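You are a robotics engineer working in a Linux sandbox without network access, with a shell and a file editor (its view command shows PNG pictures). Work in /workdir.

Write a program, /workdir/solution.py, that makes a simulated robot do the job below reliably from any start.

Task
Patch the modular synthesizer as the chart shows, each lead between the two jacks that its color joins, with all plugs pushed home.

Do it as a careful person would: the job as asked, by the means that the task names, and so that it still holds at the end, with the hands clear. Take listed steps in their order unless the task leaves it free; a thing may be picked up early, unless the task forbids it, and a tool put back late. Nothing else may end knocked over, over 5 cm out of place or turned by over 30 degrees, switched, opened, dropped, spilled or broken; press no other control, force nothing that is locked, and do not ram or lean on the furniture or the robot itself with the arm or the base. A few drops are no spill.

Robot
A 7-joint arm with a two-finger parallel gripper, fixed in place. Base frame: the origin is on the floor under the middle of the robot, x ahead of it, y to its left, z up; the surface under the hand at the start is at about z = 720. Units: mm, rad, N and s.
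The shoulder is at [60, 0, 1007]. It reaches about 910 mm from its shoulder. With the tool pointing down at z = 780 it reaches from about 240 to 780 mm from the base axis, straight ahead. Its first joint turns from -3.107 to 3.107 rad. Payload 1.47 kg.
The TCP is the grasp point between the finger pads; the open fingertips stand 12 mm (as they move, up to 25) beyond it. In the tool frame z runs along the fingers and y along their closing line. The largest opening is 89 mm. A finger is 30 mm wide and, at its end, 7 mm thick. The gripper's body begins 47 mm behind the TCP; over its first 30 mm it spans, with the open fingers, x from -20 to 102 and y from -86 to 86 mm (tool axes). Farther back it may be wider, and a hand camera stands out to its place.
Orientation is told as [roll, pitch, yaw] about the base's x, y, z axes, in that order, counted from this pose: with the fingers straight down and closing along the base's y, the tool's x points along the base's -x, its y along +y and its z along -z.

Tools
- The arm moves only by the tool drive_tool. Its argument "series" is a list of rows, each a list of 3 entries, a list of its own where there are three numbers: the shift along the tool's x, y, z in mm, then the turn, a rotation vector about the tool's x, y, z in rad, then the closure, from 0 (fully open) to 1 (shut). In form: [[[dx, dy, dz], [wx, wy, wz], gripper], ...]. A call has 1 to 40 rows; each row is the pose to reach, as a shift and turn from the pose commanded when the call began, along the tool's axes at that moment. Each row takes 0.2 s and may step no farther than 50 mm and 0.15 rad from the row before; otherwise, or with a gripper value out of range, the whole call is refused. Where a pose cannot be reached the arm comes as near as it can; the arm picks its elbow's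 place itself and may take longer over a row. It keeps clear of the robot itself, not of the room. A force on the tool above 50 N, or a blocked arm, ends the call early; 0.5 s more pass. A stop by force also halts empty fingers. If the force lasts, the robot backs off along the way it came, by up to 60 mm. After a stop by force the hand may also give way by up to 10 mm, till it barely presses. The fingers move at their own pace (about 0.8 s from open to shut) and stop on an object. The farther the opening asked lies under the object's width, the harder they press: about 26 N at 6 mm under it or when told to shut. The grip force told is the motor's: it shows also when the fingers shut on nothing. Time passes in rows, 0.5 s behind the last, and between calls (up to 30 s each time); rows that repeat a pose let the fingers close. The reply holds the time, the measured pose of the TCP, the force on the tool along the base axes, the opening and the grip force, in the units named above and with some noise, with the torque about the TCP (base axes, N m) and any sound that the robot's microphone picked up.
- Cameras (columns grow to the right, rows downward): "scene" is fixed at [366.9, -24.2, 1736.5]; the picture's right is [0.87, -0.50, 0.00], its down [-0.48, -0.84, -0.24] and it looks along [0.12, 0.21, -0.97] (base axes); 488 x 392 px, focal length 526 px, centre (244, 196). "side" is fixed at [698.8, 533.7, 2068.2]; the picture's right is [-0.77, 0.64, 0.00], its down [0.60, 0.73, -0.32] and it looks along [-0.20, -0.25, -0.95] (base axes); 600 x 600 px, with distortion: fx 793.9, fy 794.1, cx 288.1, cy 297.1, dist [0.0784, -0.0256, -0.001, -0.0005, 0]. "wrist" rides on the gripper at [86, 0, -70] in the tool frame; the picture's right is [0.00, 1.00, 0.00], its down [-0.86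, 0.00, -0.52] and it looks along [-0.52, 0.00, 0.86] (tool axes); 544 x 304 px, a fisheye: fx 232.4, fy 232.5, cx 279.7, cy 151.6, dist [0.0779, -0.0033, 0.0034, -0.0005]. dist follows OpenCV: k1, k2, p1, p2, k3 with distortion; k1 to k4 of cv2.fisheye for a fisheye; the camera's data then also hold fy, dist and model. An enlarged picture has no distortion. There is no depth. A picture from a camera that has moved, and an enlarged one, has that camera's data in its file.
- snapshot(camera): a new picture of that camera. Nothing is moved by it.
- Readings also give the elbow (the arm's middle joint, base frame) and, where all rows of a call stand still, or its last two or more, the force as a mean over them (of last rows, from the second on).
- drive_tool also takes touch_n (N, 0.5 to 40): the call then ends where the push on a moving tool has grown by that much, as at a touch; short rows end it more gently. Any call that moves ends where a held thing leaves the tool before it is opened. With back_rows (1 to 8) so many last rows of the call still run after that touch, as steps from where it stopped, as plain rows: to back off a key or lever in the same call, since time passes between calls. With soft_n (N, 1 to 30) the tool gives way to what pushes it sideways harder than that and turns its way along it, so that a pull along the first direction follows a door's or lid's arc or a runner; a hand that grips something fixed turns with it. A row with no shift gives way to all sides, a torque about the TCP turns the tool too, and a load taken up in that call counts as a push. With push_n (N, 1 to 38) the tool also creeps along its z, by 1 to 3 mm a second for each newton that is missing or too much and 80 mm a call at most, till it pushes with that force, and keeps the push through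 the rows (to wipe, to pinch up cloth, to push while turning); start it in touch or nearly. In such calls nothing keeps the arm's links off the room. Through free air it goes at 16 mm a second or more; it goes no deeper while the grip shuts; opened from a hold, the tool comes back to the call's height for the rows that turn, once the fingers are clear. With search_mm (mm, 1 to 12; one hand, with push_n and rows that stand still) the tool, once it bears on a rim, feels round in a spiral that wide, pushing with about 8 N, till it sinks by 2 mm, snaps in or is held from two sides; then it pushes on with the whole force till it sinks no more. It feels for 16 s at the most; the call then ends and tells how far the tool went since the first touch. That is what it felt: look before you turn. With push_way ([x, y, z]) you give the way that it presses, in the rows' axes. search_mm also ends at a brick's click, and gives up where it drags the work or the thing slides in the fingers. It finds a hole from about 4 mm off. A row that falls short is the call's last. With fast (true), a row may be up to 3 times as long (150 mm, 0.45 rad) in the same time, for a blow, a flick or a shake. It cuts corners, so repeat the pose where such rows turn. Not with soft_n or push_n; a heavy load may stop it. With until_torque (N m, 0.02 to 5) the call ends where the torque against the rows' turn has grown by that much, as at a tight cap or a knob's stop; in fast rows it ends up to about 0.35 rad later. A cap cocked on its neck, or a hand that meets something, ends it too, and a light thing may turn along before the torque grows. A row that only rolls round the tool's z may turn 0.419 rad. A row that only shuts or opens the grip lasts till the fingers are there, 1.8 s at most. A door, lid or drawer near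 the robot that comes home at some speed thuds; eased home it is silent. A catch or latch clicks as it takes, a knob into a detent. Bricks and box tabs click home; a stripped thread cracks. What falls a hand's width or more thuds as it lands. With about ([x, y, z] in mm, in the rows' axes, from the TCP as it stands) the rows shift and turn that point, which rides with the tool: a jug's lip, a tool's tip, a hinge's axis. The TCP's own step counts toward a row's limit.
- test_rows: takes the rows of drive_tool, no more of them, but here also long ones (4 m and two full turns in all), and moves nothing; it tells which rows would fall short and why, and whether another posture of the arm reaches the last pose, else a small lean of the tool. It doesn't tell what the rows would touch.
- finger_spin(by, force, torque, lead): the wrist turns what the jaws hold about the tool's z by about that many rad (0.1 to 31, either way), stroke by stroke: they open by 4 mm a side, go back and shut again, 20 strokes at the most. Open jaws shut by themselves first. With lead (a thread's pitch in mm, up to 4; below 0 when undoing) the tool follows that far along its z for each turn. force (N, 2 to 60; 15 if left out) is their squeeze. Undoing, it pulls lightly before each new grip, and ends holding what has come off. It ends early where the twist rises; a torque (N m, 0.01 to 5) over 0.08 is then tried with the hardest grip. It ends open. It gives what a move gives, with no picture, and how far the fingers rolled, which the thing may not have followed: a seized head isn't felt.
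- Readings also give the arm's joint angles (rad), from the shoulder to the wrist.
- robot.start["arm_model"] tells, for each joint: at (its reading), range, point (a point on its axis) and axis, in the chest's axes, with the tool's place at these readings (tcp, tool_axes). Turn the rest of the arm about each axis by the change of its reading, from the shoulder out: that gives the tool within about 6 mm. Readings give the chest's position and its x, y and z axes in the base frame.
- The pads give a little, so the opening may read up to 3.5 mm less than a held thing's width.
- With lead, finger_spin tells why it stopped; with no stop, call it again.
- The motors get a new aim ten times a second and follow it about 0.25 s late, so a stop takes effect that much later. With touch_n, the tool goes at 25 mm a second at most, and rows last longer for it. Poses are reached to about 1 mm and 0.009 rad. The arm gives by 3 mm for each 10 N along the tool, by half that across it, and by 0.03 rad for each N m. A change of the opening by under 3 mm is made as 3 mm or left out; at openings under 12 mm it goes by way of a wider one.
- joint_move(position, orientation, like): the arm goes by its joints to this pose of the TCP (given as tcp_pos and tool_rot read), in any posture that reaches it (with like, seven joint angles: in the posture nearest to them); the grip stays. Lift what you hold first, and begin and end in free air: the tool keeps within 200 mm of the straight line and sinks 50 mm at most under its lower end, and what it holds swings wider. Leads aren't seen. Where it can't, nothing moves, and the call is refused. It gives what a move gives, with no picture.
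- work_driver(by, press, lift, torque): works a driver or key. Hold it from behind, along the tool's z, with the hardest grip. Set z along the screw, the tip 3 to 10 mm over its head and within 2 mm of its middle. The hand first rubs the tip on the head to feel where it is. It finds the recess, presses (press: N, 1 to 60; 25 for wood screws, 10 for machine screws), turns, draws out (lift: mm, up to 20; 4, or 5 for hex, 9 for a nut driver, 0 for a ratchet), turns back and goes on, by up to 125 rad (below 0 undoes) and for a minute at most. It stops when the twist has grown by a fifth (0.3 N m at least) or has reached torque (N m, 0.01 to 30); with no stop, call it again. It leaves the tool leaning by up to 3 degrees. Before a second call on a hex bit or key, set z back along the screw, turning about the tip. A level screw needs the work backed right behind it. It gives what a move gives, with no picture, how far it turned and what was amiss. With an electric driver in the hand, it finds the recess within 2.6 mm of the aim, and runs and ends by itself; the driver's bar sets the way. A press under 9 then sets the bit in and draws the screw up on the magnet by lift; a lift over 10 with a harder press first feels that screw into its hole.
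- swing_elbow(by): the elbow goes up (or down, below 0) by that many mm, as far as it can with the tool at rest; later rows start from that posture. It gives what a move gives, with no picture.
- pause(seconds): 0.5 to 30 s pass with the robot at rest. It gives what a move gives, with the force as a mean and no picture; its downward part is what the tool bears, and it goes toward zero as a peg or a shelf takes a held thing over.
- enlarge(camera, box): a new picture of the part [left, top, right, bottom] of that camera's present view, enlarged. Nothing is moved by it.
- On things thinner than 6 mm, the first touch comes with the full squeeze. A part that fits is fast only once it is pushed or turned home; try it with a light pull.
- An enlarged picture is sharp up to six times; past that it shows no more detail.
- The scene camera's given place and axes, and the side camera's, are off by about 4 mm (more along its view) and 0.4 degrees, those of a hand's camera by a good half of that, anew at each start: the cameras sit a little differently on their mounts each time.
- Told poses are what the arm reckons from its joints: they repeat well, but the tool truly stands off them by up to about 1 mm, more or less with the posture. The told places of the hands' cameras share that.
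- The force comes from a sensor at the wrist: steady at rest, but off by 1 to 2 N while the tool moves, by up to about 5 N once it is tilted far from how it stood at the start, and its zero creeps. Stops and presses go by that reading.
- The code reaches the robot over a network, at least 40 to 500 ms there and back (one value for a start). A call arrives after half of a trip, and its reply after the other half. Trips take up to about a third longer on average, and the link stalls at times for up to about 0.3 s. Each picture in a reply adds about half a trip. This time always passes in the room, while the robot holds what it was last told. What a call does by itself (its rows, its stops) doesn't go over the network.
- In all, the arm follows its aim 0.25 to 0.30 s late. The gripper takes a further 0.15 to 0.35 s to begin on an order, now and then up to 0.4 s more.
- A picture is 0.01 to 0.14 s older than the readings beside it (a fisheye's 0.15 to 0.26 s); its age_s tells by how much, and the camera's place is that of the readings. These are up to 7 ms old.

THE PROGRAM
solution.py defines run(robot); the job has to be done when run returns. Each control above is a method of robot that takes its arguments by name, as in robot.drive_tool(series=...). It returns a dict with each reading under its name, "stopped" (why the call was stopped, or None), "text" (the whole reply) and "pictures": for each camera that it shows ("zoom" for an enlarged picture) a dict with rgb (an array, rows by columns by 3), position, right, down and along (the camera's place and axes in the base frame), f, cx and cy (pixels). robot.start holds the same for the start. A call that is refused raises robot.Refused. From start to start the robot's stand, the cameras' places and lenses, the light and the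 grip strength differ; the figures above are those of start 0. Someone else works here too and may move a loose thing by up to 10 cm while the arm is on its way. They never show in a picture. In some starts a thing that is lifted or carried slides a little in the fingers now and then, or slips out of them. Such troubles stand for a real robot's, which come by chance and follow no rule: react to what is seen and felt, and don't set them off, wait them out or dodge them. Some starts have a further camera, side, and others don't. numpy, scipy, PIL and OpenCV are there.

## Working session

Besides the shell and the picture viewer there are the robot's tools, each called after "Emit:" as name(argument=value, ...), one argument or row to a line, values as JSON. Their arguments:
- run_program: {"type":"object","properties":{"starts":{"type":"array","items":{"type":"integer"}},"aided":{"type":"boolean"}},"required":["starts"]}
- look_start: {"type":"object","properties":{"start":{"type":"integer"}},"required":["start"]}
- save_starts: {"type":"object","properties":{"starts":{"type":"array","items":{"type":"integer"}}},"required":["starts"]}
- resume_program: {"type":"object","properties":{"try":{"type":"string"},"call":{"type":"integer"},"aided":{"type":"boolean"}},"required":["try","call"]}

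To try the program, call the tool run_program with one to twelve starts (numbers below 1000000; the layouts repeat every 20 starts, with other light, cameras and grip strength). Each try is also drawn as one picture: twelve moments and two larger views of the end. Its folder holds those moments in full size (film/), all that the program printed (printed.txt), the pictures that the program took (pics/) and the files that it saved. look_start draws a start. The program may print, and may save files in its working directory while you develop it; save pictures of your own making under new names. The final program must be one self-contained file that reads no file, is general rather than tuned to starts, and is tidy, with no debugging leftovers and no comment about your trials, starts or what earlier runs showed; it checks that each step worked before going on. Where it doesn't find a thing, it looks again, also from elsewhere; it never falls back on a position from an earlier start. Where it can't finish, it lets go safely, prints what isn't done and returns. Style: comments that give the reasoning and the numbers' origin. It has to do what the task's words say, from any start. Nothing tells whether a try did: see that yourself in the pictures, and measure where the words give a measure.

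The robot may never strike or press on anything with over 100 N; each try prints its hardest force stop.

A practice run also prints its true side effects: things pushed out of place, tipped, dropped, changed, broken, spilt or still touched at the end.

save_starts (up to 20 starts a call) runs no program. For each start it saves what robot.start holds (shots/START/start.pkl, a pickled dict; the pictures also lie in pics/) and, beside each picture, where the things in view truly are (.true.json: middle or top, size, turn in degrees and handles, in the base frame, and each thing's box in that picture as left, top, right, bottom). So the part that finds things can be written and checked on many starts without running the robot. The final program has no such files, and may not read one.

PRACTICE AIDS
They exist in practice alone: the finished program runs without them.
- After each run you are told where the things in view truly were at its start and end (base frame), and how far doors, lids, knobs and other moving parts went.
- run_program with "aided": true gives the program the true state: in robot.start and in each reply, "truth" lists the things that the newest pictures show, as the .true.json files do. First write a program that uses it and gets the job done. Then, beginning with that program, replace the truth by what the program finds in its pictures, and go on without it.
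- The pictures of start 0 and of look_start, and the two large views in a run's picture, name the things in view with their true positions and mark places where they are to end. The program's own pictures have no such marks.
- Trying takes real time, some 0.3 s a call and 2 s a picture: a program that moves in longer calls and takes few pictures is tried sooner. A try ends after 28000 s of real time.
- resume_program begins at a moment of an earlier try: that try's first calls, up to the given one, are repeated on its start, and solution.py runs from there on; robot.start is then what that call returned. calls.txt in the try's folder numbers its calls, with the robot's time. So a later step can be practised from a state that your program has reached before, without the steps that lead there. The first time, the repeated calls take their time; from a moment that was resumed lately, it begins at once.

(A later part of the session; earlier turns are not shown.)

```bash
cd /workdir; cat src/d_see.py src/e_plan.py
```

```text
# ---------------------------------------------------------------- colours and the chart

HUES = {'red': 4.0, 'yellow': 47.0, 'green': 131.0, 'blue': 219.0}      # degrees
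COLOURS = (*HUES, 'white')


def colour_mask(rgb, colour, white_from):
    """Where a picture has a lead's colour. White is what is pale and brighter than white_from."""
    hue, saturation, value = np.moveaxis(cv2.cvtColor(rgb, cv2.COLOR_RGB2HSV), -1, 0)
    if colour == 'white':
        mask = (saturation < 0.22) & (value > white_from)
    else:
        # The leads' saturation is over 0.45, the bench's under 0.25; overexposure bleaches them.
        vivid = saturation > np.interp(value, [235, 252], [0.33, 0.1])
        mask = (np.abs((hue - HUES[colour] + 180) % 360 - 180) < 22) & vivid & (value > 20)
    return mask.astype(np.uint8)


def chart_sheet(case):
    """The plane in which the chart stands: behind the case, leaning back by 30 degrees."""
    return Sheet(case.to_base([0.0, 216.0, 68.0]), case.axes[:, 0],
                 case.axes @ [0.0, np.sin(30 * DEG), np.cos(30 * DEG)], (330, 190), 1.5)


def read_chart(view, case):
    """{colour: its two jacks}, or None. The chart draws each jack as a disc of its lead's colour."""
    sheet = chart_sheet(case)
    rgb, seen = view.sample(sheet.points), view.sees(sheet.points)
    if not seen.any():
        return None
    paper = np.percentile(rgb.mean(2)[seen], 95)

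    def share(mask, inner, outer):
        """How much of the ring between two radii round each cell the mask covers."""
        reach = int(outer / sheet.cell)
        radius = sheet.cell * np.hypot(*np.mgrid[-reach:reach + 1, -reach:reach + 1])
        ring = ((radius >= inner) & (radius <= outer)).astype(np.float32)
        return cv2.filter2D(mask.astype(np.float32), -1, ring / ring.sum())

    # The discs are 22 mm wide, on dark grey; the legend's squares and the room are not.
    dark_grey = seen & (rgb.max(2) < 0.7 * paper) & (np.ptp(rgb, axis=2) < 0.2 * rgb.max(2))
    on_drawing = share(dark_grey, 14, 19) > 0.55
    discs = []
    for colour in COLOURS:
        cover = share(colour_mask(rgb, colour, 0.8 * paper) & seen, 0, 9.5) * on_drawing
        for _ in range(2):
            row, col = np.unravel_index(cover.argmax(), cover.shape)
            if cover[row, col] < 0.5:                    # a drawn cord alone covers a third
                return None
            discs.append((row * sheet.cell, col * sheet.cell, colour))
            cv2.circle(cover, (int(col), int(row)), int(25 / sheet.cell), 0, -1)
    discs.sort()
    rows = [sorted(half, key=lambda disc: disc[1]) for half in (discs[:5], discs[5:])]
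    across = np.array([[disc[1] for disc in row] for row in rows])
    pitch = np.diff(across).mean()
    if np.abs(np.diff(across) - pitch).max() > 0.3 * pitch or np.abs(across[0] - across[1]).max() > 0.4 * pitch:
        return None
    return {colour: [(col, row) for col, row in JACKS if rows[row][col][2] == colour] for colour in COLOURS}


# ---------------------------------------------------------------- plugs that lie about

class Plug(namedtuple('Plug', 'middle axis')):
    """The middle of a plug's barrel and the direction of its pin."""

    def along(self, distance):
        return self.middle + np.multiply.outer(distance, self.axis)

    @property
    def tip(self):
        return self.along(BARREL_LENGTH / 2 + PIN_LENGTH)

    @property
    def angle(self):
        """Of a plug in tool axes: the lean of the hand that sets it upright."""
        return np.arctan2(self.axis[0], self.axis[2])


def silhouette(plug, eye):
    """Points on the outline of the barrel as seen from eye, and the outward direction at each."""
    ahead = (eye - plug.middle) @ plug.axis
    abeam = eye - plug.along(ahead)
    near, across = unit(abeam), unit(np.cross(plug.axis, abeam))
    graze = np.arccos(BARREL_RADIUS / np.linalg.norm(abeam))
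    points, normals = [], []
    for side in (-1, 1):
        radial = np.cos(graze) * near + side * np.sin(graze) * across
        for station in np.linspace(-13, 14, 10):
            points.append(plug.along(station) + BARREL_RADIUS * radial)
            normals.append(radial)
    for end, rounding in ((1, 0.1), (-1, 1.2)):          # the rim at the boot is rounded
        # Of an end that faces the eye the far rim shows, but not behind the pin or the boot.
        facing = end * ahead > BARREL_LENGTH / 2
        for angle in np.array([40, 47, 54, 61, 68] if facing else [5, 18, 31, 44, 57]) * DEG:
            for side in (-1, 1):
                radial = (-1 if facing else 1) * np.cos(angle) * near + side * np.sin(angle) * across
                point = plug.along(end * (BARREL_LENGTH / 2 - rounding)) + (BARREL_RADIUS - rounding) * radial
                normal = unit(np.cross(point - eye, np.cross(plug.axis, radial)))
                normal *= np.sign(normal @ (radial + end * plug.axis))
                points.append(point + rounding * normal)
                normals.append(normal)
    return np.array(points), np.array(normals)


def likeness(rgb, colour):
    """A measure that falls from a barrel to whatever is behind it, and mixes as light does."""
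    if colour == 'white':
        return rgb.mean(-1)
    return rgb @ np.cos((HUES[colour] - np.array([0, 120, 240])) * DEG)


def fit_plug(view, colour, plug, expected, hidden=None):
    """Fits a barrel to the edges round a guess. Gives the plug and the share of edges that agree.

    One picture tells little about range and slope, so expected(plug) lists what is known
    besides: (derivative by shift and turn, error, standard deviation). hidden(points)
    tells which points of the outline cannot be seen.
    """
    for reach in (3.0, 2.0, 1.2, 0.8):
        points, normals = silhouette(plug, view.position)
        if hidden:
            shown = ~hidden(points)
            points, normals = points[shown], normals[shown]
        offsets = np.arange(-reach - 0.4, reach + 0.45, 0.1)
        tangents = unit(np.cross(normals, points - view.position))
        lines = points[:, None] + offsets[:, None] * normals[:, None]
        profiles = np.mean([likeness(view.sample(lines + slide * tangents[:, None]), colour)
                            for slide in (-0.4, 0.0, 0.4)], 0)
        fall = np.maximum(-np.gradient(gaussian_filter1d(profiles, 1.5, axis=1), axis=1), 0)[:, 2:-2] + 1e-6
        peak = fall.max(1, keepdims=True)
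        near_peak = np.abs(np.arange(fall.shape[1]) - fall.argmax(1)[:, None]) < 5
        weights = np.maximum(fall - 0.6 * peak, 0) * near_peak
        edges = weights @ offsets[2:-2] / weights.sum(1)
        clear = peak[:, 0] > 0.15 * np.median(peak)
        slopes = np.hstack([normals, np.cross(points - plug.middle, normals)])
        known = [*expected(plug), (np.r_[0, 0, 0, plug.axis], 0.0, 0.01)]
        step = np.zeros(6)
        for tolerance in reach * np.array([1.0, 0.5, 0.25, 0.25]):
            weight = clear / np.sqrt(1 + ((edges - slopes @ step) / tolerance) ** 2) / 0.2
            step = np.linalg.lstsq(np.vstack([slopes * weight[:, None], [d / sd for d, _, sd in known]]),
                                   np.r_[edges * weight, [-error / sd for _, error, sd in known]], rcond=None)[0]
        plug = Plug(plug.middle + step[:3], turn(step[3:]) @ plug.axis)
    return plug, np.mean(clear & (np.abs(edges - slopes @ step) < 0.35))


def lying_at(z):
    """What to expect of a plug on a level surface; it may lie on a cord or lean on an edge."""
    return lambda plug: [(np.r_[UP, 0, 0, 0], plug.middle[2] - z, 4.0),
                         (np.r_[0, 0, 0, np.cross(plug.axis, UP)], plug.axis[2], 0.1)]


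def pin_evidence(view, plug, colour):
    """Above zero where the pin is at the end that plug says: the other has a black boot and a cord."""
    across = unit(np.cross(plug.axis, view.position - plug.middle))
    near = np.cross(across, plug.axis)

    def patch(end, first, last, radius, half_width):
        """The side that faces the camera, from first to last beyond an end of the barrel."""
        centres = plug.along(end * (BARREL_LENGTH / 2 + np.linspace(first, last, 8))) + radius * near
        return view.sample(centres[:, None] + np.outer(np.linspace(-half_width, half_width, 13), across))

    barrel = likeness(patch(1, -24, -8, 6.5, 3), colour).mean()
    shine, cord = [], []
    for end in (1, -1):
        shine.append(np.sort(patch(end, 3, 8.5, 3.2, 2.2).mean((1, 2)))[:4].mean())
        # A cord has the barrel's colour over 3 mm of its width; a pin's glint is narrower.
        cord.append(np.clip(np.sort(likeness(patch(end, 12, 17, 2, 3), colour))[:, -6].mean() / barrel, 0, 1))
    return np.log((shine[0] + 5) / (shine[1] + 5)) + 1.5 * (cord[1] - cord[0])


def find_plugs(view, colour, sheet):
    """The plugs of a colour that lie at about a level sheet's height."""
    rgb, seen = view.sample(sheet.points), view.sees(sheet.points)
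    if not seen.any():
        return []
    ground = np.median(rgb.max(2)[seen])
    whole = cv2.erode(seen.astype(np.uint8), sheet.disc(3), borderValue=0)
    plugs = []
    for white_from in ground * np.array([1.35, 1.6, 1.15, 2.1] if colour == 'white' else [0]):
        # Opening drops the cords (4 mm) and leaves the barrels (14 mm).
        mask = cv2.morphologyEx(colour_mask(rgb, colour, white_from) * seen, cv2.MORPH_OPEN, sheet.disc(5.5))
        mask &= cv2.dilate(cv2.morphologyEx(mask, cv2.MORPH_OPEN, sheet.disc(9.5)), sheet.disc(3))
        for contour in cv2.findContours(mask, cv2.RETR_EXTERNAL, cv2.CHAIN_APPROX_NONE)[0]:
            middle, size, angle = cv2.minAreaRect(contour)
            width, length = np.sort(size) * sheet.cell
            if not (10.5 < width < 23 and 19 < length < 50 and 1.3 < length / width < 3.3
                    and cv2.contourArea(contour) > 0.75 * size[0] * size[1]
                    and whole[contour[:, 0, 1], contour[:, 0, 0]].all()):
                continue
            angle = angle * DEG + (90 * DEG if size[0] < size[1] else 0)
            plug = Plug(sheet.place(middle), np.cos(angle) * sheet.ex + np.sin(angle) * sheet.ey)
            evidence = pin_evidence(view, plug, colour)
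            plug, agreed = fit_plug(view, colour, plug._replace(axis=np.copysign(1, evidence) * plug.axis),
                                    lying_at(sheet.centre[2]))
            if (agreed > 0.6 and pin_evidence(view, plug, colour) > 0.4
                    and all(np.linalg.norm(other.middle - plug.middle) > 10 for other in plugs)):
                plugs.append(plug)
    return plugs


def swung_plug(angle, x=0.4, z=13.5):
    """A plug in tool axes, at this angle from the tool's z. It turns about a point near its front."""
    axis = np.array([np.sin(angle), 0.0, np.cos(angle)])
    return Plug(np.array([x, 0.0, z]) - 10 * axis, axis)


def held_plug(view, colour, origin, axes):
    """How the swung plug sits in the tool, whose pose is given; None where its boot is not seen.

    The camera looks along the plane in which the plug turns, so the angle shows only in how
    the boot and the barrel are foreshortened.
    """
    eye = (view.position - origin) @ axes

    def sights(plug):
        """The directions of the barrel's front rim and of the boot's two ends."""
        near = np.cross([0, 1, 0], plug.axis)
        rays = plug.along(np.array([16.0, -16.2, -16.2, -26.1])) + np.outer([6.8, 6.2, 4.5, 3.0], near) - eye
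        front, rim, base, end = np.arctan2(-rays[:, 0], rays[:, 2])
        return np.array([front, max(rim, base), end])            # the rear rim may hide the boot's base

    step = 0.04 * DEG
    usual = sights(swung_plug(SWUNG_ANGLE))
    angles = np.arange(usual[0] - 9 * DEG, usual[2] + 7 * DEG, step)
    line = eye * [1, 0, 1] + 112 * np.column_stack([-np.sin(angles), 0 * angles, np.cos(angles)])

    def rise(offsets, measure):
        rgb = view.sample(origin + (line[:, None] + np.outer(offsets, [0, 1, 0])) @ axes.T)
        return np.gradient(gaussian_filter1d(measure(rgb).mean(1), 2.5))

    def edge(slope, near, within):
        peak = np.argmax(np.where(np.abs(angles - near) < within, slope, -np.inf))
        weights = np.maximum(slope - 0.5 * slope[peak], 0) * (np.abs(angles - angles[peak]) < 4.5 * step) + 1e-12
        return weights @ angles / weights.sum()

    # The boot is a black stretch of about the usual length between the barrel and the cord.
    middle = rise(np.linspace(-1.2, 1.2, 7), lambda rgb: np.log(rgb.max(-1) + 8))
    length = round((usual[2] - usual[1]) / step)
    both = np.minimum(-middle[:-length], maximum_filter1d(middle, 45)[length:])
    both[np.abs(angles[:-length] - usual[1]) > 6 * DEG] = 0
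    if both.max() < 0.01:
        return None
    rear = edge(-middle, angles[both.argmax()], 0.4 * DEG)
    coloured = rise(np.linspace(-2.5, 2.5, 9), lambda rgb: likeness(rgb, colour) / (rgb.mean(-1) + 10))
    seen = np.array([edge(coloured, rear + usual[0] - usual[1], 1.3 * DEG), rear,
                     edge(middle, rear + usual[2] - usual[1], 0.9 * DEG)])

    def errors(v):
        miss = sights(swung_plug(*v)) - seen
        slide = swung_plug(v[0]).axis[::2]
        moved = v[1:] - swung_plug(SWUNG_ANGLE).along(10.0)[::2]
        # Each over its standard deviation: the three edges, then how plugs usually end up.
        return [miss[1] / (0.2 * DEG), (miss[2] - miss[1]) / (0.06 * DEG), (miss[0] - miss[1]) / (0.13 * DEG),
                (v[0] - SWUNG_ANGLE) / (3 * DEG), moved @ slide / 2.0, moved @ [slide[1], -slide[0]] / 0.7]

    return swung_plug(*least_squares(errors, [SWUNG_ANGLE, 0.4, 13.5], loss='soft_l1', x_scale=[0.03, 1, 1]).x)


# ---------------------------------------------------------------- what is at a jack

def cords_near(view, jack):
    """The points round a free jack that cords hide from a camera straight over it."""
    sheet = level_sheet(jack, 0.0, (48, 48), 0.5)
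    rgb = view.sample(sheet.points)
    panel, white = np.percentile(rgb.max(2), [35, 98])
    mask = np.max([colour_mask(rgb, colour, (panel + white) / 2) for colour in COLOURS], 0)
    mask[np.linalg.norm(sheet.points - jack, axis=2) < NUT_RADIUS + 2.5] = 0
    # Opening drops the print (2 mm) and leaves the cords (4 mm).
    count, labels, stats, _ = cv2.connectedComponentsWithStats(cv2.morphologyEx(mask, cv2.MORPH_OPEN, sheet.disc(3)))
    large = [label for label in range(1, count) if stats[label, cv2.CC_STAT_AREA] * sheet.cell ** 2 > 45]
    return sheet.points[np.isin(labels, large)]


def standing_height(view, colour, jack):
    """How far a plug in a jack stands out of it, as seen aslant; None where none is seen there."""
    near = level(bearing(view.position - jack))
    heights = np.arange(-6, 72, 0.5)
    points = (jack + BOOT_RADIUS * near + heights[:, None, None] * UP
              + np.outer(np.linspace(-2.0, 2.0, 7), np.cross(UP, near)))
    if not view.sees(points).all():
        return None
    rgb = view.sample(points)
    bright = np.median(rgb.max(2), 1)
    coloured = colour_mask(rgb, colour, 0.55 * np.percentile(bright, 75)).mean(1)

    def mean(values, top, first, last):
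        return values[(heights > top + first) & (heights <= top + last)].mean()

    # The barrel has its colour from end to end, and its top is a sharp edge against the black boot.
    tops = [top for top in np.arange(-5, 30, 0.5) + BARREL_LENGTH
            if mean(coloured, top, -28, 0) > 0.7 and mean(coloured, top, -3, 0) > 0.6
            and mean(bright, top, 1.5, 6) < 0.55 * mean(bright, top, -28, 0)]
    if not tops:
        return None
    return max(tops, key=lambda top: mean(bright, top, -3, 0) - mean(bright, top, 0, 3)) - BARREL_LENGTH


# ---------------------------------------------------------------- grasps and room

# A lying plug has to end upright, but the arm cannot reach it with a flat hand. So it is taken
# from above near its pin, and its boot is lowered on the case's edge: that swings it pin-down
# between the pads.
PICK_OPENING = 25.0                  # over 5 mm of play on each side of a barrel
PICK_AHEAD = 13.0                    # the fingers' middle, ahead of the barrel's
FINGER_END = np.array([0.0, 0.0, FINGERTIP])
SWING_LEAN = -20 * DEG               # keeps the swung pin 10 mm over the mat
SWUNG_ANGLE = 25.5 * DEG             # from the tool's z: there the boot slips past the edge
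SHOULDER_GRIP = np.array([-7.0, 0.0, 29.0])      # a barrel's top in the tool, 1.5 mm clear of the leaning fingers
CRUISE = 200.0                       # TCP over the panel, well over the cords' arches
CARRY = 135.0                        # with a plug: lower, so that its cord drags the other plug less


def slab(xs, half_width, z):
    """Points across the hand at one place along the tool's z."""
    return [(x, y, z) for x in np.linspace(*xs, 4) for y in np.linspace(-half_width, half_width, 2 + int(half_width / 9))]


def finger_outline(z):
    """How far a finger or its link stands outside the pad's face, as the hand's camera shows it."""
    return np.interp(z, [-45, -37, -25, -15, 7, 10], [44, 29, 17, 17, 12, 7])


# Fingers and links, the camera and the wrist, in tool axes, with the jaws at PICK_OPENING.
HAND_POINTS = np.vstack(
    [slab((-15, 15) if z > -15 else (-20, 20), PICK_OPENING / 2 + finger_outline(z), z) for z in np.arange(25, -80, -6)]
    + [slab((20, 102), 30, z) for z in (-58, -80, -100)]
    + [slab((-46, 46), 46, z) for z in np.arange(-80, -261, -20)])


def grasp_of(plug):
    """The grasp from above, with the camera on the pin's side and the fingertips on the ground."""
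    return Pose.putting(FINGER_END, plug.along(PICK_AHEAD) - BARREL_RADIUS * UP, bearing(plug.axis), 0.0)


def swing_pose(case, end, y):
    """The fingertips 8 mm over an end of the case, and 2.5 mm outside it."""
    return Pose.putting(FINGER_END + [-FINGER_HALF_WIDTH - 2.5, 0.0, 8.0], case.to_base([end * 157.0, y, -1.0]),
                        bearing(end * case.axes[:, 0]), SWING_LEAN)


def cord_bend(poses, anchor):
    """How far the cord is wound round the hand after these poses, from a pick at the first.

    It leaves the jaws on the side away from the camera and has to get to the anchor.
    """
    exits = [heading(pose) + np.pi for pose in poses]
    bearings = np.unwrap([bearing(anchor - pose.p) for pose in poses])
    return wrap(exits[0] - bearings[0]) + (exits[-1] - exits[0]) - (bearings[-1] - bearings[0])


def orbit(start, end, anchor, side):
    """Places from start to end that lead round an anchor, never opposite the given side of it."""
    first, last = (wrap(bearing(p - anchor) - bearing(side)) for p in (start, end))
    radii = [np.linalg.norm((p - anchor)[:2]) for p in (start, end)]
    count = int(abs(last - first) / (35 * DEG)) + 2
    return [anchor * [1, 1, 0] + np.interp(f, [0, 1], radii) * level(bearing(side) + first + f * (last - first))
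            + np.interp(f, [0, 0.5], [start[2], end[2]]) * UP for f in np.arange(1, count + 1) / count]


def gap_to_plugs(case, pose, jacks, height):
    """The least distance from the hand to what stands this high in these jacks."""
    points = case.to_local(pose.p + HAND_POINTS @ pose.axes.T)
    points[:, 2] = np.maximum(points[:, 2] - height, 0)
    return min([np.linalg.norm(points - JACKS[key], axis=1).min() - BARREL_RADIUS for key in jacks], default=np.inf)


def gap_to_furniture(case, pose):
    """The least distance from the hand to the case, to its row of knobs or to the chart."""
    x, y, z = case.to_local(pose.p + HAND_POINTS @ pose.axes.T).T
    before_chart = (216 - y) * np.cos(30 * DEG) + (z - 68) * np.sin(30 * DEG)
    outside = ([np.abs(x) - CASE_HALF[0], np.abs(y) - CASE_HALF[1], z],
               [np.abs(x) - 125, np.abs(y - 38) - 9, z - 10],
               [np.abs(x) - 220, before_chart, z - 205])
    return np.linalg.norm(np.maximum(outside, 0), axis=1).min()
```

```bash
cd /workdir; sed -n 1,300p src/f_job.py
```

```text
# ---------------------------------------------------------------- the job

class Job:
    def __init__(self, robot):
        self.robot = robot
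        self.hand = Hand(robot)
        self.case = self.panel = self.patch = None
        self.loose = {colour: [] for colour in COLOURS}      # where lying plugs were last seen
        self.filled = {}                                     # jack: colour of the plug that stands in it
        self.home = set()                                    # jacks whose plug is pushed home
        self.sides = {}                                      # jack: the yaw at which it got its plug
        self.repushed = dict.fromkeys(JACKS, 0)
        self.taken_from = None                               # the grasp of the plug in the hand

    def on_mat(self, x, y):
        """Where the middle of a plug is that lies on the mat."""
        return self.case.to_base([x, y, BARREL_RADIUS - MAT_DEPTH])

    def gap(self, pose):
        """The least distance from the hand to anything that stands firm."""
        return min(gap_to_furniture(self.case, pose),
                   gap_to_plugs(self.case, pose, self.filled, BARREL_LENGTH + BOOT_LENGTH))

    # ---- getting about

    def route(self, pose, height=CRUISE):
        """Stops that lead to a pose over everything that stands on the bench."""
        cruise = self.case.origin[2] + height
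        return [end.at_height(max(end.p[2], cruise)) for end in (self.hand.pose, pose)] + [pose]

    def rise(self):
        """Takes the open hand up from among the cords. One that lies on a finger would pull out its plug."""
        x, y, _ = self.hand.axes.T
        for aside in (x, y, -y, -x):
            try:
                if self.hand.p[2] < self.case.origin[2] + CARRY:
                    self.hand.move(self.route(self.hand.pose, CARRY + 15)[0], step=10, touch_n=3)
                return
            except Stopped:
                dbg('HOOKED', self.hand.force)
                self.hand.shift(-12 * UP, touch_n=3)
                self.hand.shift(35 * level(bearing(aside)), touch_n=3)
        raise Trouble('the hand is caught in a cord')

    def tidy_posture(self):
        """Brings the elbow back over the shoulder; long series of turns let it wander."""
        place = self.case.to_base([0.0, -120.0, 220.0])
        yaw = bearing(place - SHOULDER)
        orientation = Rotation.from_matrix(Pose(place, yaw, 0.0).axes @ TOOL_AT_ZERO).as_euler('xyz')
        self.rise()
        self.hand.move(self.route(self.hand.pose)[0])
        try:
            self.hand.note(self.robot.joint_move(position=place.tolist(), orientation=orientation.tolist(),
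                                                 like=[yaw, 0.0, 0.0, 1.8, 0.0, 1.5, 0.0]))
        except self.robot.Refused:
            self.hand.move(*self.route(Pose(place, yaw, 0.0)))

    def look(self, point, radius, distance, swing=0.0, lean=-15 * DEG):
        """An enlarged picture of a point's surroundings, or None where the arm cannot get it."""
        for extra in (0.0, -20 * DEG, 20 * DEG):
            pose = viewing_pose(point, distance, bearing(point - SHOULDER) + swing, lean + extra)
            if (gap_to_furniture(self.case, pose) > 25 and np.linalg.norm(to_wrist(pose)) < WRIST_REACH + 25
                    and self.hand.can_reach(*self.route(pose))):
                self.hand.move(*self.route(pose))
                return self.hand.zoom(point, radius)
        return None

    # ---- the survey

    def search_for_case(self):
        """The fixed cameras' view of the case; where the arm hides it, from other places of the arm."""
        views = [View(picture) for picture in self.robot.start['pictures'].values()]
        for swing in np.array([0, 45, -45, 80, -80, 0]) * DEG:
            case = find_case(views, TABLE_Z + PANEL_HEIGHT)
            if case:
                return case
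            self.hand.move(Pose(SHOULDER + 380 * level(swing) + 60 * UP, swing, -25 * DEG))
            views = [self.hand.snapshot(), View(self.robot.snapshot(camera='scene')['pictures']['scene'])]
        raise Trouble('the synthesizer was not found')

    def survey(self):
        self.case = self.search_for_case()
        self.hand.grip(PICK_OPENING)
        self.tidy_posture()
        sightings = []
        for swing, lean in ((-135, 25), (-70, 0), (0, -20), (70, 0), (135, 25)):
            view = self.look(self.case.to_base([0.0, -12.0, 0.0]), 135, 240, swing * DEG, lean * DEG)
            seen = sight_jacks(view, self.case, 16) if view else {}
            if len(seen) >= 4:
                sightings.append((view, seen))
                self.case, self.hand.mount, misfit = calibrate(sightings, self.case)
        if len(sightings) < 3 or misfit > 1.0:
            raise Trouble('the jacks could not be measured')
        self.hand.gains = white_balance([view for view, _ in sightings], self.case)
        self.panel = PanelMap([view.corrected(self.hand.mount, self.hand.gains) for view, _ in sightings], self.case)
        for swing, lean in ((0, -50), (25, -35), (-25, -35)):
            view = self.look(chart_sheet(self.case).centre, 240, 400, swing * DEG, lean * DEG)
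            self.patch = view and read_chart(view, self.case)
            if self.patch:
                break
        else:
            raise Trouble('the chart could not be read')
        for x, y in ((-270, -80), (270, -80), (0, -140)):
            self.look_over(self.on_mat(x, y))

    def look_at_case(self):
        """Measures the case anew: it stands loose on the mat."""
        for swing in (0, 60, -60):
            self.robot.label = 'overview'
            view = self.look(self.case.to_base([0.0, -10.0, 0.0]), 240, 340, swing * DEG)
            case = view and self.panel.locate(view, self.case, 115, np.arange(-24, 25, 3) * DEG)
            if case:
                dbg('case moved', np.round(self.case.to_local(case.origin)[:2], 1), round((case.yaw - self.case.yaw) / DEG, 1))
                self.case = case
                return
        raise Trouble('the synthesizer is not where it stood')

    def look_over(self, point, swing=0.0):
        """Renews the list of lying plugs round a point at the height of their axes."""
        view = self.look(point, 165, 340, swing)
        if view is None:
            return
        sheet = level_sheet(point, self.case.yaw, (240, 240), 1.0)
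        for colour in COLOURS:
            found = [plug for plug in find_plugs(view, colour, sheet) if not self.is_in_jack(view, plug)
                     and abs(plug.middle[2] - self.resting_heights(plug.middle)[0]) < 25]
            unseen = [plug for plug in self.loose[colour] if not view.sees_round(plug.middle, 32)
                      and all(np.linalg.norm(plug.middle - other.middle) > 20 for other in found)]
            self.loose[colour] = (found + unseen)[:2 - list(self.filled.values()).count(colour)]
        dbg('loose', *[f"{c[0]}({','.join(str(int(v)) for v in self.case.to_local(p.middle))};{round(wrap(bearing(p.axis) - self.case.yaw) / DEG)})" for c, l in self.loose.items() for p in l])

    def resting_heights(self, place):
        """How high the axis of a lying plug may be there: on the panel, else on the mat or the table."""
        on_panel = np.all(np.abs(self.case.to_local(place)[:2]) < CASE_HALF)
        return self.case.origin[2] + BARREL_RADIUS - np.array([0.0] if on_panel else [MAT_DEPTH, PANEL_HEIGHT])

    def is_in_jack(self, view, plug):
        sight = unit(plug.middle - view.position)
        return any(np.linalg.norm(np.cross(self.case.jack(key) + BARREL_LENGTH / 2 * UP - view.position, sight)) < 12
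                   for key in self.filled)

    def find(self, colour):
        """The lying plugs of a colour, freshly seen: where they lay, else all round the case and on it."""
        places = [self.on_mat(x, y) for x, y in ((0, -140), (-270, -60), (270, -60), (-240, 80), (240, 80))]
        places += [self.case.to_base([x, 0.0, BARREL_RADIUS]) for x in (-70.0, 70.0)]
        places += [self.on_mat(x, y) for x, y in ((0, 120), (-400, -130), (400, -130), (-180, -220), (180, -220))]
        if self.loose[colour]:
            last = np.mean([plug.middle for plug in self.loose[colour]], 0)
            places = sorted([last, *places], key=lambda place: np.linalg.norm(place - last))
        wanted = 2 - list(self.filled.values()).count(colour)
        for swing in (0, 60):
            for count, place in enumerate(places, 1):
                self.look_over(place, swing * DEG)
                if len(self.loose[colour]) >= (wanted if count < 4 else 1):
                    return self.loose[colour]
        raise Trouble(f'no loose {colour} plug is in sight')

    # ---- taking a plug

    def close_look(self, colour, plug):
        """The plug as it is seen now, from just over it."""
        view = self.hand.zoom(plug.middle, 55)
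        found = find_plugs(view, colour, level_sheet(plug.middle, bearing(plug.axis), (60, 45), 0.5))
        found = [other for other in found
                 if np.linalg.norm(other.middle - plug.middle) < 22 and other.axis @ plug.axis > 0.9]
        if not found:
            raise Trouble(f'the {colour} plug is no longer where it lay')
        seen = min(found, key=lambda other: np.linalg.norm(other.middle - plug.middle))
        dbg('close', np.round(self.case.to_local(seen.middle), 1), round(wrap(bearing(seen.axis) - self.case.yaw) / DEG, 1), round(seen.axis[2] / DEG, 1))
        over_ground = min(seen.middle[2] - self.resting_heights(seen.middle), key=abs)
        if abs(over_ground) < 6:                             # as near as its size in a picture tells
            sight = seen.middle - view.position
            seen = Plug(seen.middle - sight * over_ground / sight[2], level(bearing(seen.axis)))
        return seen

    def pick_up(self, colour, plug):
        """Looks again from over the plug, feels for the ground beside it and shuts."""
        self.hand.move(*self.route(grasp_of(plug).moved(55 * UP - 20 * plug.axis), CARRY))
        grasp = grasp_of(self.close_look(colour, plug))
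        if self.gap(grasp.moved(3 * UP)) < 2.5:
            raise Trouble(f'the {colour} plug lies too near the case')
        self.hand.move(grasp.moved(25 * UP), grasp.moved(7 * UP), step=15, touch_n=8)
        self.hand.settle(grasp.moved(7 * UP), 1.0)
        self.hand.shift(-12 * UP, step=1.0, rest=0, touch_n=2.5)
        dbg('ground', round(self.hand.p[2] - grasp.p[2], 1))
        self.hand.shift(1.0 * UP)
        self.taken_from = self.hand.pose
        self.hand.grip(0)
        if not self.hand.holds_barrel:
            self.hand.grip(PICK_OPENING)
            raise Trouble(f'the jaws did not shut on the {colour} barrel')
        self.dev('picked', colour)

    def put_back(self):
        """Sets down what the hand holds where it came from, leaning so that a swung plug has least to fall."""
        pose = Pose.putting(FINGER_END, self.taken_from.p - (FINGERTIP - 45) * UP, self.taken_from.yaw, -30 * DEG)
        pose = pose if self.gap(pose.moved(-35 * UP)) > 5 else self.taken_from.moved(45 * UP)
        try:
            self.hand.shift(35 * UP, touch_n=12)
            self.haul(*self.route(pose, CARRY))
        except Trouble as trouble:
            print(f'The plug is set down where it is: {trouble}.')
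        while self.hand.p[2] > TABLE_Z + FINGERTIP:
            height = self.hand.p[2]
            if self.hand.shift(-60 * UP, step=2.0, rest=0, touch_n=2.5) or self.hand.p[2] > height - 30:
                break

    def let_go(self):
        if self.hand.closure == 1 and self.hand.width > 2:
            self.put_back()
        self.hand.grip(PICK_OPENING)

    def haul(self, *stops):
        """Moves with a plug in the hand, slowly: a caught cord drags the case off with 8 N."""
        self.hand.move(*stops, step=30, insist=True, touch_n=4)

    def swing_down(self, colour, anchor):
        """Swings the held plug pin-down on an end of the case. Tells how it then sits in the tool."""
        here = self.hand.pose
        start = min((swing_pose(self.case, end, -55.0) for end in (-1, 1)),
                    key=lambda pose: np.linalg.norm(pose.p - here.p) + 100 * abs(cord_bend([here, pose], anchor)))
        over = start.moved(25 * UP)
        stops = [here.at_height(max(over.p[2], here.p[2] + 30)), over]
        if min(gap_to_plugs(self.case, pose, self.filled, 70) for pose in self.hand.path(stops, 20, 0.3)) < 5:
            stops = self.route(over, CARRY)
        self.haul(*stops)
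        self.hand.move(start, step=25)
        self.hand.settle(start, 0.7)
        # The boot pushes the arm out and up, so the way down slants in, and is then made good.
        x, _, z = start.axes.T
        blocked = (self.hand.shift(16 * z, step=2.5, rest=0, touch_n=25)
                   or self.hand.shift(28 * z - 4 * x, step=2.0, touch_n=25))
        for _ in range(0 if blocked else 3):
            miss = (start.p + 40 * z - self.hand.p) @ start.axes
            dbg('miss', np.round(miss, 1), np.round(self.hand.force @ start.axes, 1))
            if abs(miss[0]) < 0.8 and miss[2] < 3:
                break
            self.hand.shift(np.clip(miss[0], -2, 2) * x + np.clip(miss[2] - 1.5, 0, 4) * z, step=1.5)
        self.hand.shift(10 * x, step=5, rest=0)
        self.hand.shift(-45 * z, step=15)
        self.dev('swung', colour)
        held = self.look_at_held(colour)
        if blocked or held is None:
            raise Trouble(f'the {colour} plug did not swing down')
        return held

    def look_at_held(self, colour):
        if not self.hand.holds_barrel:
            raise Trouble(f'the {colour} plug has slipped out')
        view = self.hand.zoom(self.hand.p + self.hand.axes @ [3.0, 0.0, 14.0], 47)
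        held = held_plug(view, colour, self.hand.p, self.hand.axes)
        dbg('seen', held and '({:.1f},{:.1f}) {:.1f}'.format(*held.along(10.0)[::2], held.angle / DEG))
        return held

    # ---- putting it in

    def insertion_yaw(self, held, key, wish):
        """From which side to lean in: clear of the upright plugs, within reach, and then as wished."""
        def deep(yaw):
            return Pose.putting(held.tip, self.case.jack(key) - 20 * UP, yaw, held.angle)

        def cost(yaw):
            pose = deep(yaw)
            gaps = [gap_to_plugs(self.case, pose, self.filled, height) for height in (44, 80)]
            stretch = np.linalg.norm(to_wrist(pose.moved(-90 * pose.axes[:, 2])))      # as the hand leaves
            faults = [gaps[0] < 4, abs(winding(pose)) > 166 * DEG, stretch > WRIST_REACH]
            return 1000 * sum(faults) + wish(pose) / DEG - min(gaps[1], 15)

        for yaw in sorted(self.case.yaw + np.arange(0, 360, 10) * DEG, key=cost):
            if self.hand.can_reach(*self.route(deep(yaw))):
                dbg('yaw', round((heading(deep(yaw)) - self.case.yaw) / DEG))
                return yaw
        raise Trouble(f'jack {key} is out of reach')

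    def way_to(self, hover, anchor, fall):
        """Stops that bring the held plug high over its jack. A second plug lays its lead's arch towards fall."""
        raised, above, _ = self.route(hover, CARRY)
        places = [(3 * raised.p + above.p) / 4, above.p]
        if fall is not None:
            places = orbit(raised.p, hover.at_height(self.case.origin[2] + CRUISE).p + 60 * fall, anchor, fall)
        # The hand turns along the way, and has done so by the last stop but one.
        end = self.hand.path([hover], np.inf, np.inf)[-1]
        shares = np.minimum(np.arange(1, len(places) + 1) / (len(places) - 1), 1)
        return [raised] + [Pose(place, raised.yaw + share * (end.yaw - raised.yaw),
                                raised.lean + share * (end.lean - raised.lean)) for place, share in zip(places, shares)]

    def aim(self, colour, key, held, yaw, fall):
        """Measures the case and the held plug once more, and stops with the pin 25 mm over the jack."""
        self.robot.label = 'above ' + colour
        view = self.hand.snapshot()
        case = (self.panel.locate(view, self.case, 12, np.arange(-2, 3, 2) * DEG)
                or self.panel.locate(view, self.case, 115, np.arange(-24, 25, 3) * DEG))
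        dbg('case', case and np.round(self.case.to_local(case.jack(key)) - JACKS[key], 1)[:2])
        self.case = case or self.case
        hover = Pose.putting(held.tip, self.case.jack(key) + 25 * UP, yaw, held.angle)
        # Straight down, a second plug's slack would curl up under its pin. So the slack is set down
        # well behind the jack and trails from there, with the pin 90 mm up, over the other arches.
        behind = [] if fall is None else [hover.moved(distance * fall + 65 * UP) for distance in (100, 15)]
        self.haul(*behind, hover.moved(45 * UP), hover)
        self.dev('hover', colour)
```

```bash
cd /workdir; sed -n 300,570p src/f_job.py; cat src/dev.py; cat hx.py
```

```text
        self.dev('hover', colour)
        return self.look_at_held(colour) or held

    def wipe(self, key, held, yaw, cords):
        """Pushes a cord off the jack with the pin, from the side: under the barrel it would stop the plug."""
        jack = self.case.jack(key)

        def low(offset):
            return Pose.putting(held.tip, jack + offset + 1.5 * UP, yaw, held.angle)

        def room(way):
            offsets = (26 * way, -14 * way)
            if (min(gap_to_plugs(self.case, low(offset), self.filled, 44) for offset in offsets) < 3
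                    or max(self.case.to_local(jack + offset)[1] for offset in offsets) > 24):      # the knobs
                return 0.0
            return np.linalg.norm(cords - (jack + 26 * way), axis=1).min()

        way = max((level(angle) for angle in np.arange(0, 360, 15) * DEG), key=room)
        dbg('WIPE', round(wrap(bearing(way) - self.case.yaw) / DEG), round(room(way)))
        if room(way) > 12:
            self.haul(low(26 * way).moved(45 * UP), low(26 * way), low(-14 * way), low(0 * way).moved(1.5 * UP))

    def insert(self, colour, key, held, yaw):
        """Slides the pin in as far as it goes freely. Tells how far the plug then stands out, or None."""
        jack = self.case.jack(key)

        def tip():
            return self.hand.p + self.hand.axes @ held.tip - jack

        start = Pose.putting(held.tip, jack + min(tip()[2], 8.0) * UP, yaw, held.angle)
        self.hand.move(start, step=10, touch_n=8)
        self.hand.settle(start, 0.7)
        self.hand.shift(-(tip()[2] + 14) * UP, step=1.0, rest=0, touch_n=3)
        dbg('touch', np.round(tip() @ turn(yaw * UP), 1))
        if tip()[2] > -8:
            self.hand.press(6, 1.0)
        if tip()[2] > -5:
            self.dev('touch', colour)
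            self.hand.shift(np.zeros(3), rest=2, push_n=8, search_mm=7, push_way=(-UP @ self.hand.axes).tolist())
            dbg('search', np.round(tip() @ turn(yaw * UP), 1))
        if tip()[2] > -5:
            return None
        # A pin that leans by over 4 degrees binds. Where the hand found the hole tells to which side.
        off = tip() @ level(yaw)
        for by in np.copysign(DEG, -off) * np.array([0.0, np.clip(abs(off) / 0.55, 4, 12), 4.0, -14.0]):
            if by:
                dbg('RELEAN', round(by / DEG))
                self.hand.press(1, 0.6)
                mouth = (jack - self.hand.p) @ self.hand.axes
                self.hand.move(Pose.putting(mouth, jack, self.hand.pose.yaw, self.hand.pose.lean + by))
                held = swung_plug(held.angle + by, *held.along(10.0)[::2])
            for force in (8, 14):
                self.hand.press(force, 1.6)
                dbg('deep', np.round(tip() @ turn(yaw * UP), 1))
                if tip()[2] < -16 and self.hand.holds_barrel:
                    self.hand.press(2, 0.8)
                    self.dev('in', colour)
                    return PIN_LENGTH + tip()[2]
        return None

    def push_home(self, colour, key, height):
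        """Shuts on the boot and presses on the top of the barrel: the pads' friction gives only 20 N.

        The hand keeps its lean, so that the cord leaves the jaws low down and is not caught.
        """
        jack, heard = self.case.jack(key), len(self.hand.heard)
        for _ in range(4):
            self.hand.grip(PICK_OPENING)
            self.hand.move(self.boot_pose(key, height), step=10, touch_n=6)
            self.hand.grip(0)
            dbg('boot', self.hand.width)
            if 5 < self.hand.width < 11:
                break
            height += np.copysign(3.5, self.hand.width - 8)  # it was the barrel, or the cord
        self.dev('boot', colour)
        if 5 < self.hand.width < 11:
            for force in (8, 22, 30, 38):
                self.hand.press(force, 2.0)
                height = (self.hand.p + self.hand.axes @ SHOULDER_GRIP - jack)[2] + 1.5 - BARREL_LENGTH
                dbg('push', force, round(height, 1), self.hand.heard[heard:])
                if 'snap' in self.hand.heard[heard:] or not -5 < height < (16 if force > 8 else 28):
                    break
            self.hand.press(2, 1.6)
        self.hand.grip(PICK_OPENING)
        self.hand.shift(-60 * self.hand.axes[:, 2], step=5, rest=0, touch_n=3)
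        self.dev('home', colour)
        self.rise()
        if not self.hand.heard[heard:].endswith('snap'):
            raise Trouble(f'the {colour} plug did not snap into jack {key}')
        self.home.add(key)

    def boot_pose(self, key, height):
        return Pose.putting(SHOULDER_GRIP, self.case.jack(key) + (height + BARREL_LENGTH) * UP,
                            self.sides[key], SWUNG_ANGLE)

    # ---- one plug, from the mat to its jack

    def can_take(self, plug):
        return self.gap(grasp_of(plug).moved(3 * UP)) > 2.5

    def choose(self, colour):
        """The plug to take and its jack.

        The inner plug goes first: the other would drag it against the case. The lead's loop is to
        lie towards the back, and each plug keeps its side of the loop, which leaves it untwisted.
        """
        plugs = sorted(self.find(colour),
                       key=lambda plug: (not self.can_take(plug), np.linalg.norm(plug.middle - self.case.origin)))
        plug, other = plugs[0], plugs[-1]
        on_left = np.cross(plug.axis + other.axis, other.middle - plug.middle)[2] > 0
        free = sorted((key for key in self.patch[colour] if key not in self.filled), reverse=not on_left)
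        spans = [np.linalg.norm(self.case.jack(key) - other.middle) for key in free]
        return plug, free[0 if spans[0] < CORD_LENGTH - 45 else np.argmin(spans)]

    def fall_side(self, key, mate):
        """Where a lead's arch is to fall: backwards, and never towards the plug that already stands."""
        line, back = unit(self.case.jack(mate) - self.case.jack(key)), self.case.axes[:, 1]
        fall = back - max(back @ line, 0) * line
        return unit(fall) if np.linalg.norm(fall) > 0.1 else np.cross(UP, line)

    def plug_one(self, colour):
        self.tidy_posture()
        self.look_at_case()
        plug, key = self.choose(colour)
        self.loose[colour] = [lying for lying in self.loose[colour] if lying is not plug]
        mate = next(mate for mate in self.patch[colour] if mate != key)
        anchor, fall = [plug, *self.loose[colour]][-1].along(-80.0), None      # where the cord has to go from the hand
        if mate in self.filled:
            anchor, fall = self.case.jack(mate), self.fall_side(key, mate)
        dbg('=====', colour, key)
        self.robot.label = 'jack'
        view = self.look(self.case.jack(key), 70, 300)
        cords = cords_near(view, self.case.jack(key)) if view else np.zeros((0, 3))
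        crossed = (np.linalg.norm(cords - self.case.jack(key), axis=1) < 12).any()

        self.pick_up(colour, plug)
        trail = [self.hand.pose]
        held = self.swing_down(colour, anchor)
        trail.append(self.hand.pose)

        def wish(pose):
            """The cord should leave the hand on the side of the fall, and not be wound round it."""
            astray = wrap(pose.yaw + np.pi - bearing(self.case.axes[:, 1] if fall is None else fall))
            return abs(astray) + 3 * max(abs(cord_bend([*trail, pose], anchor)) - 150 * DEG, 0)

        yaw = self.sides[key] = self.insertion_yaw(held, key, wish)
        self.haul(*self.way_to(Pose.putting(held.tip, self.case.jack(key) + 25 * UP, yaw, held.angle), anchor, fall))
        for _ in range(2):
            held = self.aim(colour, key, held, yaw, fall)
            if crossed:
                self.wipe(key, held, yaw, cords)
            height = self.insert(colour, key, held, yaw)
            if height is not None:
                self.filled[key] = colour
                return self.push_home(colour, key, height)
            self.hand.shift(30 * UP, step=3, touch_n=15)
            self.haul(self.route(self.hand.pose, CARRY)[0])
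        raise Trouble(f'the {colour} plug did not go into jack {key}')

    # ---- the whole

    def inspect(self):
        """Looks at the panel from four sides. Tells how far each plug that is not home stands out."""
        self.tidy_posture()
        self.look_at_case()
        seen = {key: [] for key in self.sides}
        colours = {key: colour for colour in COLOURS for key in self.patch[colour]}
        for swing in (-150, -90, 90, 150) if seen else ():
            self.robot.label = 'inspect'
            view = self.look(self.case.to_base([0.0, -12.0, 20.0]), 160, 300, swing * DEG, 25 * DEG)
            for key in seen if view else ():
                seen[key].append(standing_height(view, colours[key], self.case.jack(key)))
        dbg('INSPECT', seen)
        seen = {key: sorted(height for height in heights if height is not None) for key, heights in seen.items()}
        # The pictures' sharpness shifts all heights alike, so the plugs that snapped are the measure.
        snapped = [height for key in self.home for height in seen[key]]
        zero = np.clip(np.median(snapped), -2, 2) if len(snapped) > 4 else 0.0
        trusted = set() if 'pop' in self.hand.heard else self.home
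        self.hand.heard, self.filled, self.home, out = '', {}, set(), {}
        for key, heights in seen.items():
            # Each height is good to 1 mm, but a cord across the view may add to one.
            height = heights[(len(heights) - 1) // 2] - zero if heights else np.inf
            if height < 2 or (key in trusted and len(heights) < 2):
                self.home.add(key)
            elif heights:
                out[key] = height
            else:
                continue
            self.filled[key] = colours[key]
        return out

    def set_right(self):
        """After a mishap and at the end: frees the hand, and pushes home what stands out, three times at most."""
        self.let_go()
        for key, height in self.inspect().items():
            self.repushed[key] += 1
            if self.repushed[key] <= 3:
                near = self.boot_pose(key, height)
                near = near.moved(25 * level(near.yaw) + 25 * UP)
                self.hand.move(*self.route(near.moved(50 * UP)))
                self.hand.move(near, touch_n=4)
                self.push_home(self.filled[key], key, height)

    def order(self):
        """From the back to the front and from left to right, so that the arches fall behind the work."""
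        def rank(colour):
            x, y, _ = np.mean([JACKS[key] for key in self.patch[colour]], 0)
            return -y, x

        return sorted(COLOURS, key=rank)

    def patch_all(self):
        """Works through the leads. One that keeps failing is left until the others are done."""
        failures = dict.fromkeys(COLOURS, 0)
        in_doubt, checked, mishaps = False, False, 0
        while mishaps < 12:
            waiting = [colour for colour in self.order() if not self.filled.keys() >= set(self.patch[colour])]
            colour = min(waiting, key=lambda colour: failures[colour] // 3, default=None)
            try:
                if in_doubt or 'pop' in self.hand.heard or (colour is None and not checked):
                    colour, in_doubt = None, False
                    self.set_right()
                    checked = True
                elif colour is None:
                    return
                else:
                    checked = False
                    self.plug_one(colour)
            except (Trouble, self.robot.Refused) as trouble:
                print(f'Trying again: {trouble}.')
                in_doubt, mishaps = True, mishaps + 1
                if colour:
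                    failures[colour] += 1

    def leave(self):
        """Lets go and takes the hand up, away from the synthesizer."""
        self.let_go()
        if self.case:
            self.tidy_posture()

    def unfinished(self):
        if self.patch is None:
            return ['every plug']
        return [f'the {colour} plug for jack {key}' for colour in COLOURS for key in self.patch[colour]
                if key not in self.home]


def run(robot):
    job = Job(robot)
    robot.job = job
    for step in (job.survey, job.patch_all):
        try:
            step()
        except (Trouble, robot.Refused) as trouble:
            print(f'Giving up: {trouble}.')
            break
    try:
        job.leave()
    except (Trouble, robot.Refused) as trouble:
        print(f'The hand could not withdraw: {trouble}.')
    left = job.unfinished()
    print('Not done: ' + ', '.join(left) + '.' if left else 'All ten plugs are home.')
import pickle, time, traceback, builtins, sys
_out=None
def print(*a,**k):
    global _out
    if _out is None: _out=open('out.txt','w')
    builtins.print(*a,file=_out); _out.flush()
dbg=print
body=run
np.set_printoptions(precision=2,suppress=True,linewidth=200)
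class Spy:
    """dev only: logs calls"""
    def __init__(s, robot):
        s._r=robot; s.start=robot.start; s.Refused=robot.Refused; s.n=0; s.log=[]; s.lastp=None; s.job=None; s.label=None
    def __getattr__(s,name):
        f=getattr(s._r,name)
        def g(**k):
            s.n+=1
            try: r=f(**k)
            except s.Refused as e:
                print(f'   #{s.n} {name} REFUSED {e}'); raise
            s.last=r
            if name in('snapshot','enlarge'):
                s.log.append((s.n,name,k,r['pictures'],dict(s.lastp or {},truth=r.get('truth'),label=s.label or sys._getframe(2).f_code.co_name))); s.label=None
                print(f'   #{s.n} {name} pic{len(s.log)-1} {sys._getframe(2).f_code.co_name}')
            elif name=='test_rows':
                print(f"   #{s.n} test {str(r.get('would fall short'))[:150]}")
            else:
                s.lastp={a:b for a,b in r.items() if a not in('pictures','text')}
                p=np.array(r['tcp_pos'])
                if s.job is not None and s.job.case is not None: p=s.job.case.to_local(p)
                print(f"   #{s.n} {sys._getframe(1).f_code.co_name} n={len(k.get('series',[]))} {({a:b for a,b in k.items() if a not in ('series','position','orientation','like')} or '')} t={r['t']} p={np.round(p,1)} F={np.round(r.get('mean force',r['wrist_force']),1)} w={r['grip_width']} q={np.round(r['joint angles'],1)} {r.get('heard','')} {(r['stopped'] or '')[:70]}")
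            return r
        return g
def run(robot):
    spy=Spy(robot)
    try: body(spy)
    except Exception:
        print(traceback.format_exc()); builtins.print(traceback.format_exc()[-300:])
    finally:
        pickle.dump(spy.log,open('log.pkl','wb'))
        if spy.job is not None and spy.job.case is not None: pickle.dump((tuple(spy.job.case),spy.job.hand.mount),open('cal.pkl','wb'))

def _dev(job,label,colour):
    hand=job.hand; robot=job.robot
    if label in ('picked','swung','hover','boot','in') and not robot.start.get('truth'): return
    if label in ('picked','swung','boot'): return
    robot.label=label+' '+colour; job.true_held=None
    hand.zoom(hand.p+hand.axes@([3,0,14] if label!='home' else [-7,0,95]),47)
    for t in robot.last.get('truth',[]):
        if colour in t['name'] and 'plug' in t['name']:
            m=(np.array(t['centre'])-hand.p)@hand.axes
            if label in('home','boot'):
                if np.linalg.norm(m)<(60 if label=='boot' else 135) and abs(m[1])<15 and m[0]<15: print('T',label,t['centre'][2],t['tilt'])
            elif np.linalg.norm(m)<40:
                lean=hand.pose.lean/DEG
                ang=min((lean+t['tilt'],lean-t['tilt']),key=lambda a:abs(a-job.guess)) if label!='picked' else 90
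                if label=='swung': ang=lean+t['tilt']
                job.guess=ang
                print(f"T {label} ({m[0]:.1f},{m[2]:.1f}) {ang:.0f}")
                ax=np.array([np.sin(ang*DEG),0,np.cos(ang*DEG)])
                job.true_held=Plug(m*[1,0,1]-10*ax,ax)
Job.dev=_dev; Job.guess=23

def restore(robot, rname, filled):
    """dev: rebuild the job from an earlier run"""
    st=robot.pause(seconds=0.5)
    robot.start=dict(st,pictures=robot.snapshot(camera='wrist')['pictures'])
    job=Job(robot); robot.job=job
    d='/workdir/runs/'+rname
    c,m=pickle.load(open(d+'/cal.pkl','rb')); job.case=Case(*c); job.hand.mount=m
    log=pickle.load(open(d+'/log.pkl','rb'))
    P=[list(l[3].values())[0] for l in log[:5]]
    job.hand.gains=white_balance([View(p,m,1.0,25) for p in P],job.case)
    job.panel=PanelMap([View(p,m,job.hand.gains,25) for p in P],job.case)
    robot.log[:]=log[:5]
    job.patch={'red':[(0,1),(1,1)],'yellow':[(0,0),(2,1)],'green':[(1,0),(3,1)],'blue':[(2,0),(4,0)],'white':[(3,0),(4,1)]}
    for c in COLOURS:
        for k in job.patch[c]:
            if c in filled or k in filled: job.filled[k]=c; job.home.add(k); job.sides[k]=job.case.yaw-100*DEG
    if abs(job.hand.width-14)<2: job.hand.closure=1
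    return job
def outside(job,label,point=None):
    """dev: enlarged pictures from the fixed cameras"""
    for cam in ('scene','side'):
        try:
            if cam not in outside.c: outside.c[cam]=View(job.robot._r.snapshot(camera=cam)['pictures'][cam])
        except Exception: continue
        v=outside.c[cam]; pt=job.case.to_base([0,0,40]) if point is None else point
        u=v.pixels(pt); h=v.focal[0]*230/np.linalg.norm(pt-v.position); size=np.array(v.rgb.shape[1::-1])
        u=np.clip(u,h,size-h); job.robot.label=label+' '+cam
        job.robot.enlarge(camera=cam,box=[int(x) for x in np.r_[u-h,u+h]])
outside.c={}
def queue():
    L=open('/workdir/queue.txt').read().splitlines()
    open('/workdir/queue.txt','w').write('\n'.join(L[1:]+L[:1])+'\n')
    print('VARIANT',L[0]); return eval(L[0])
```

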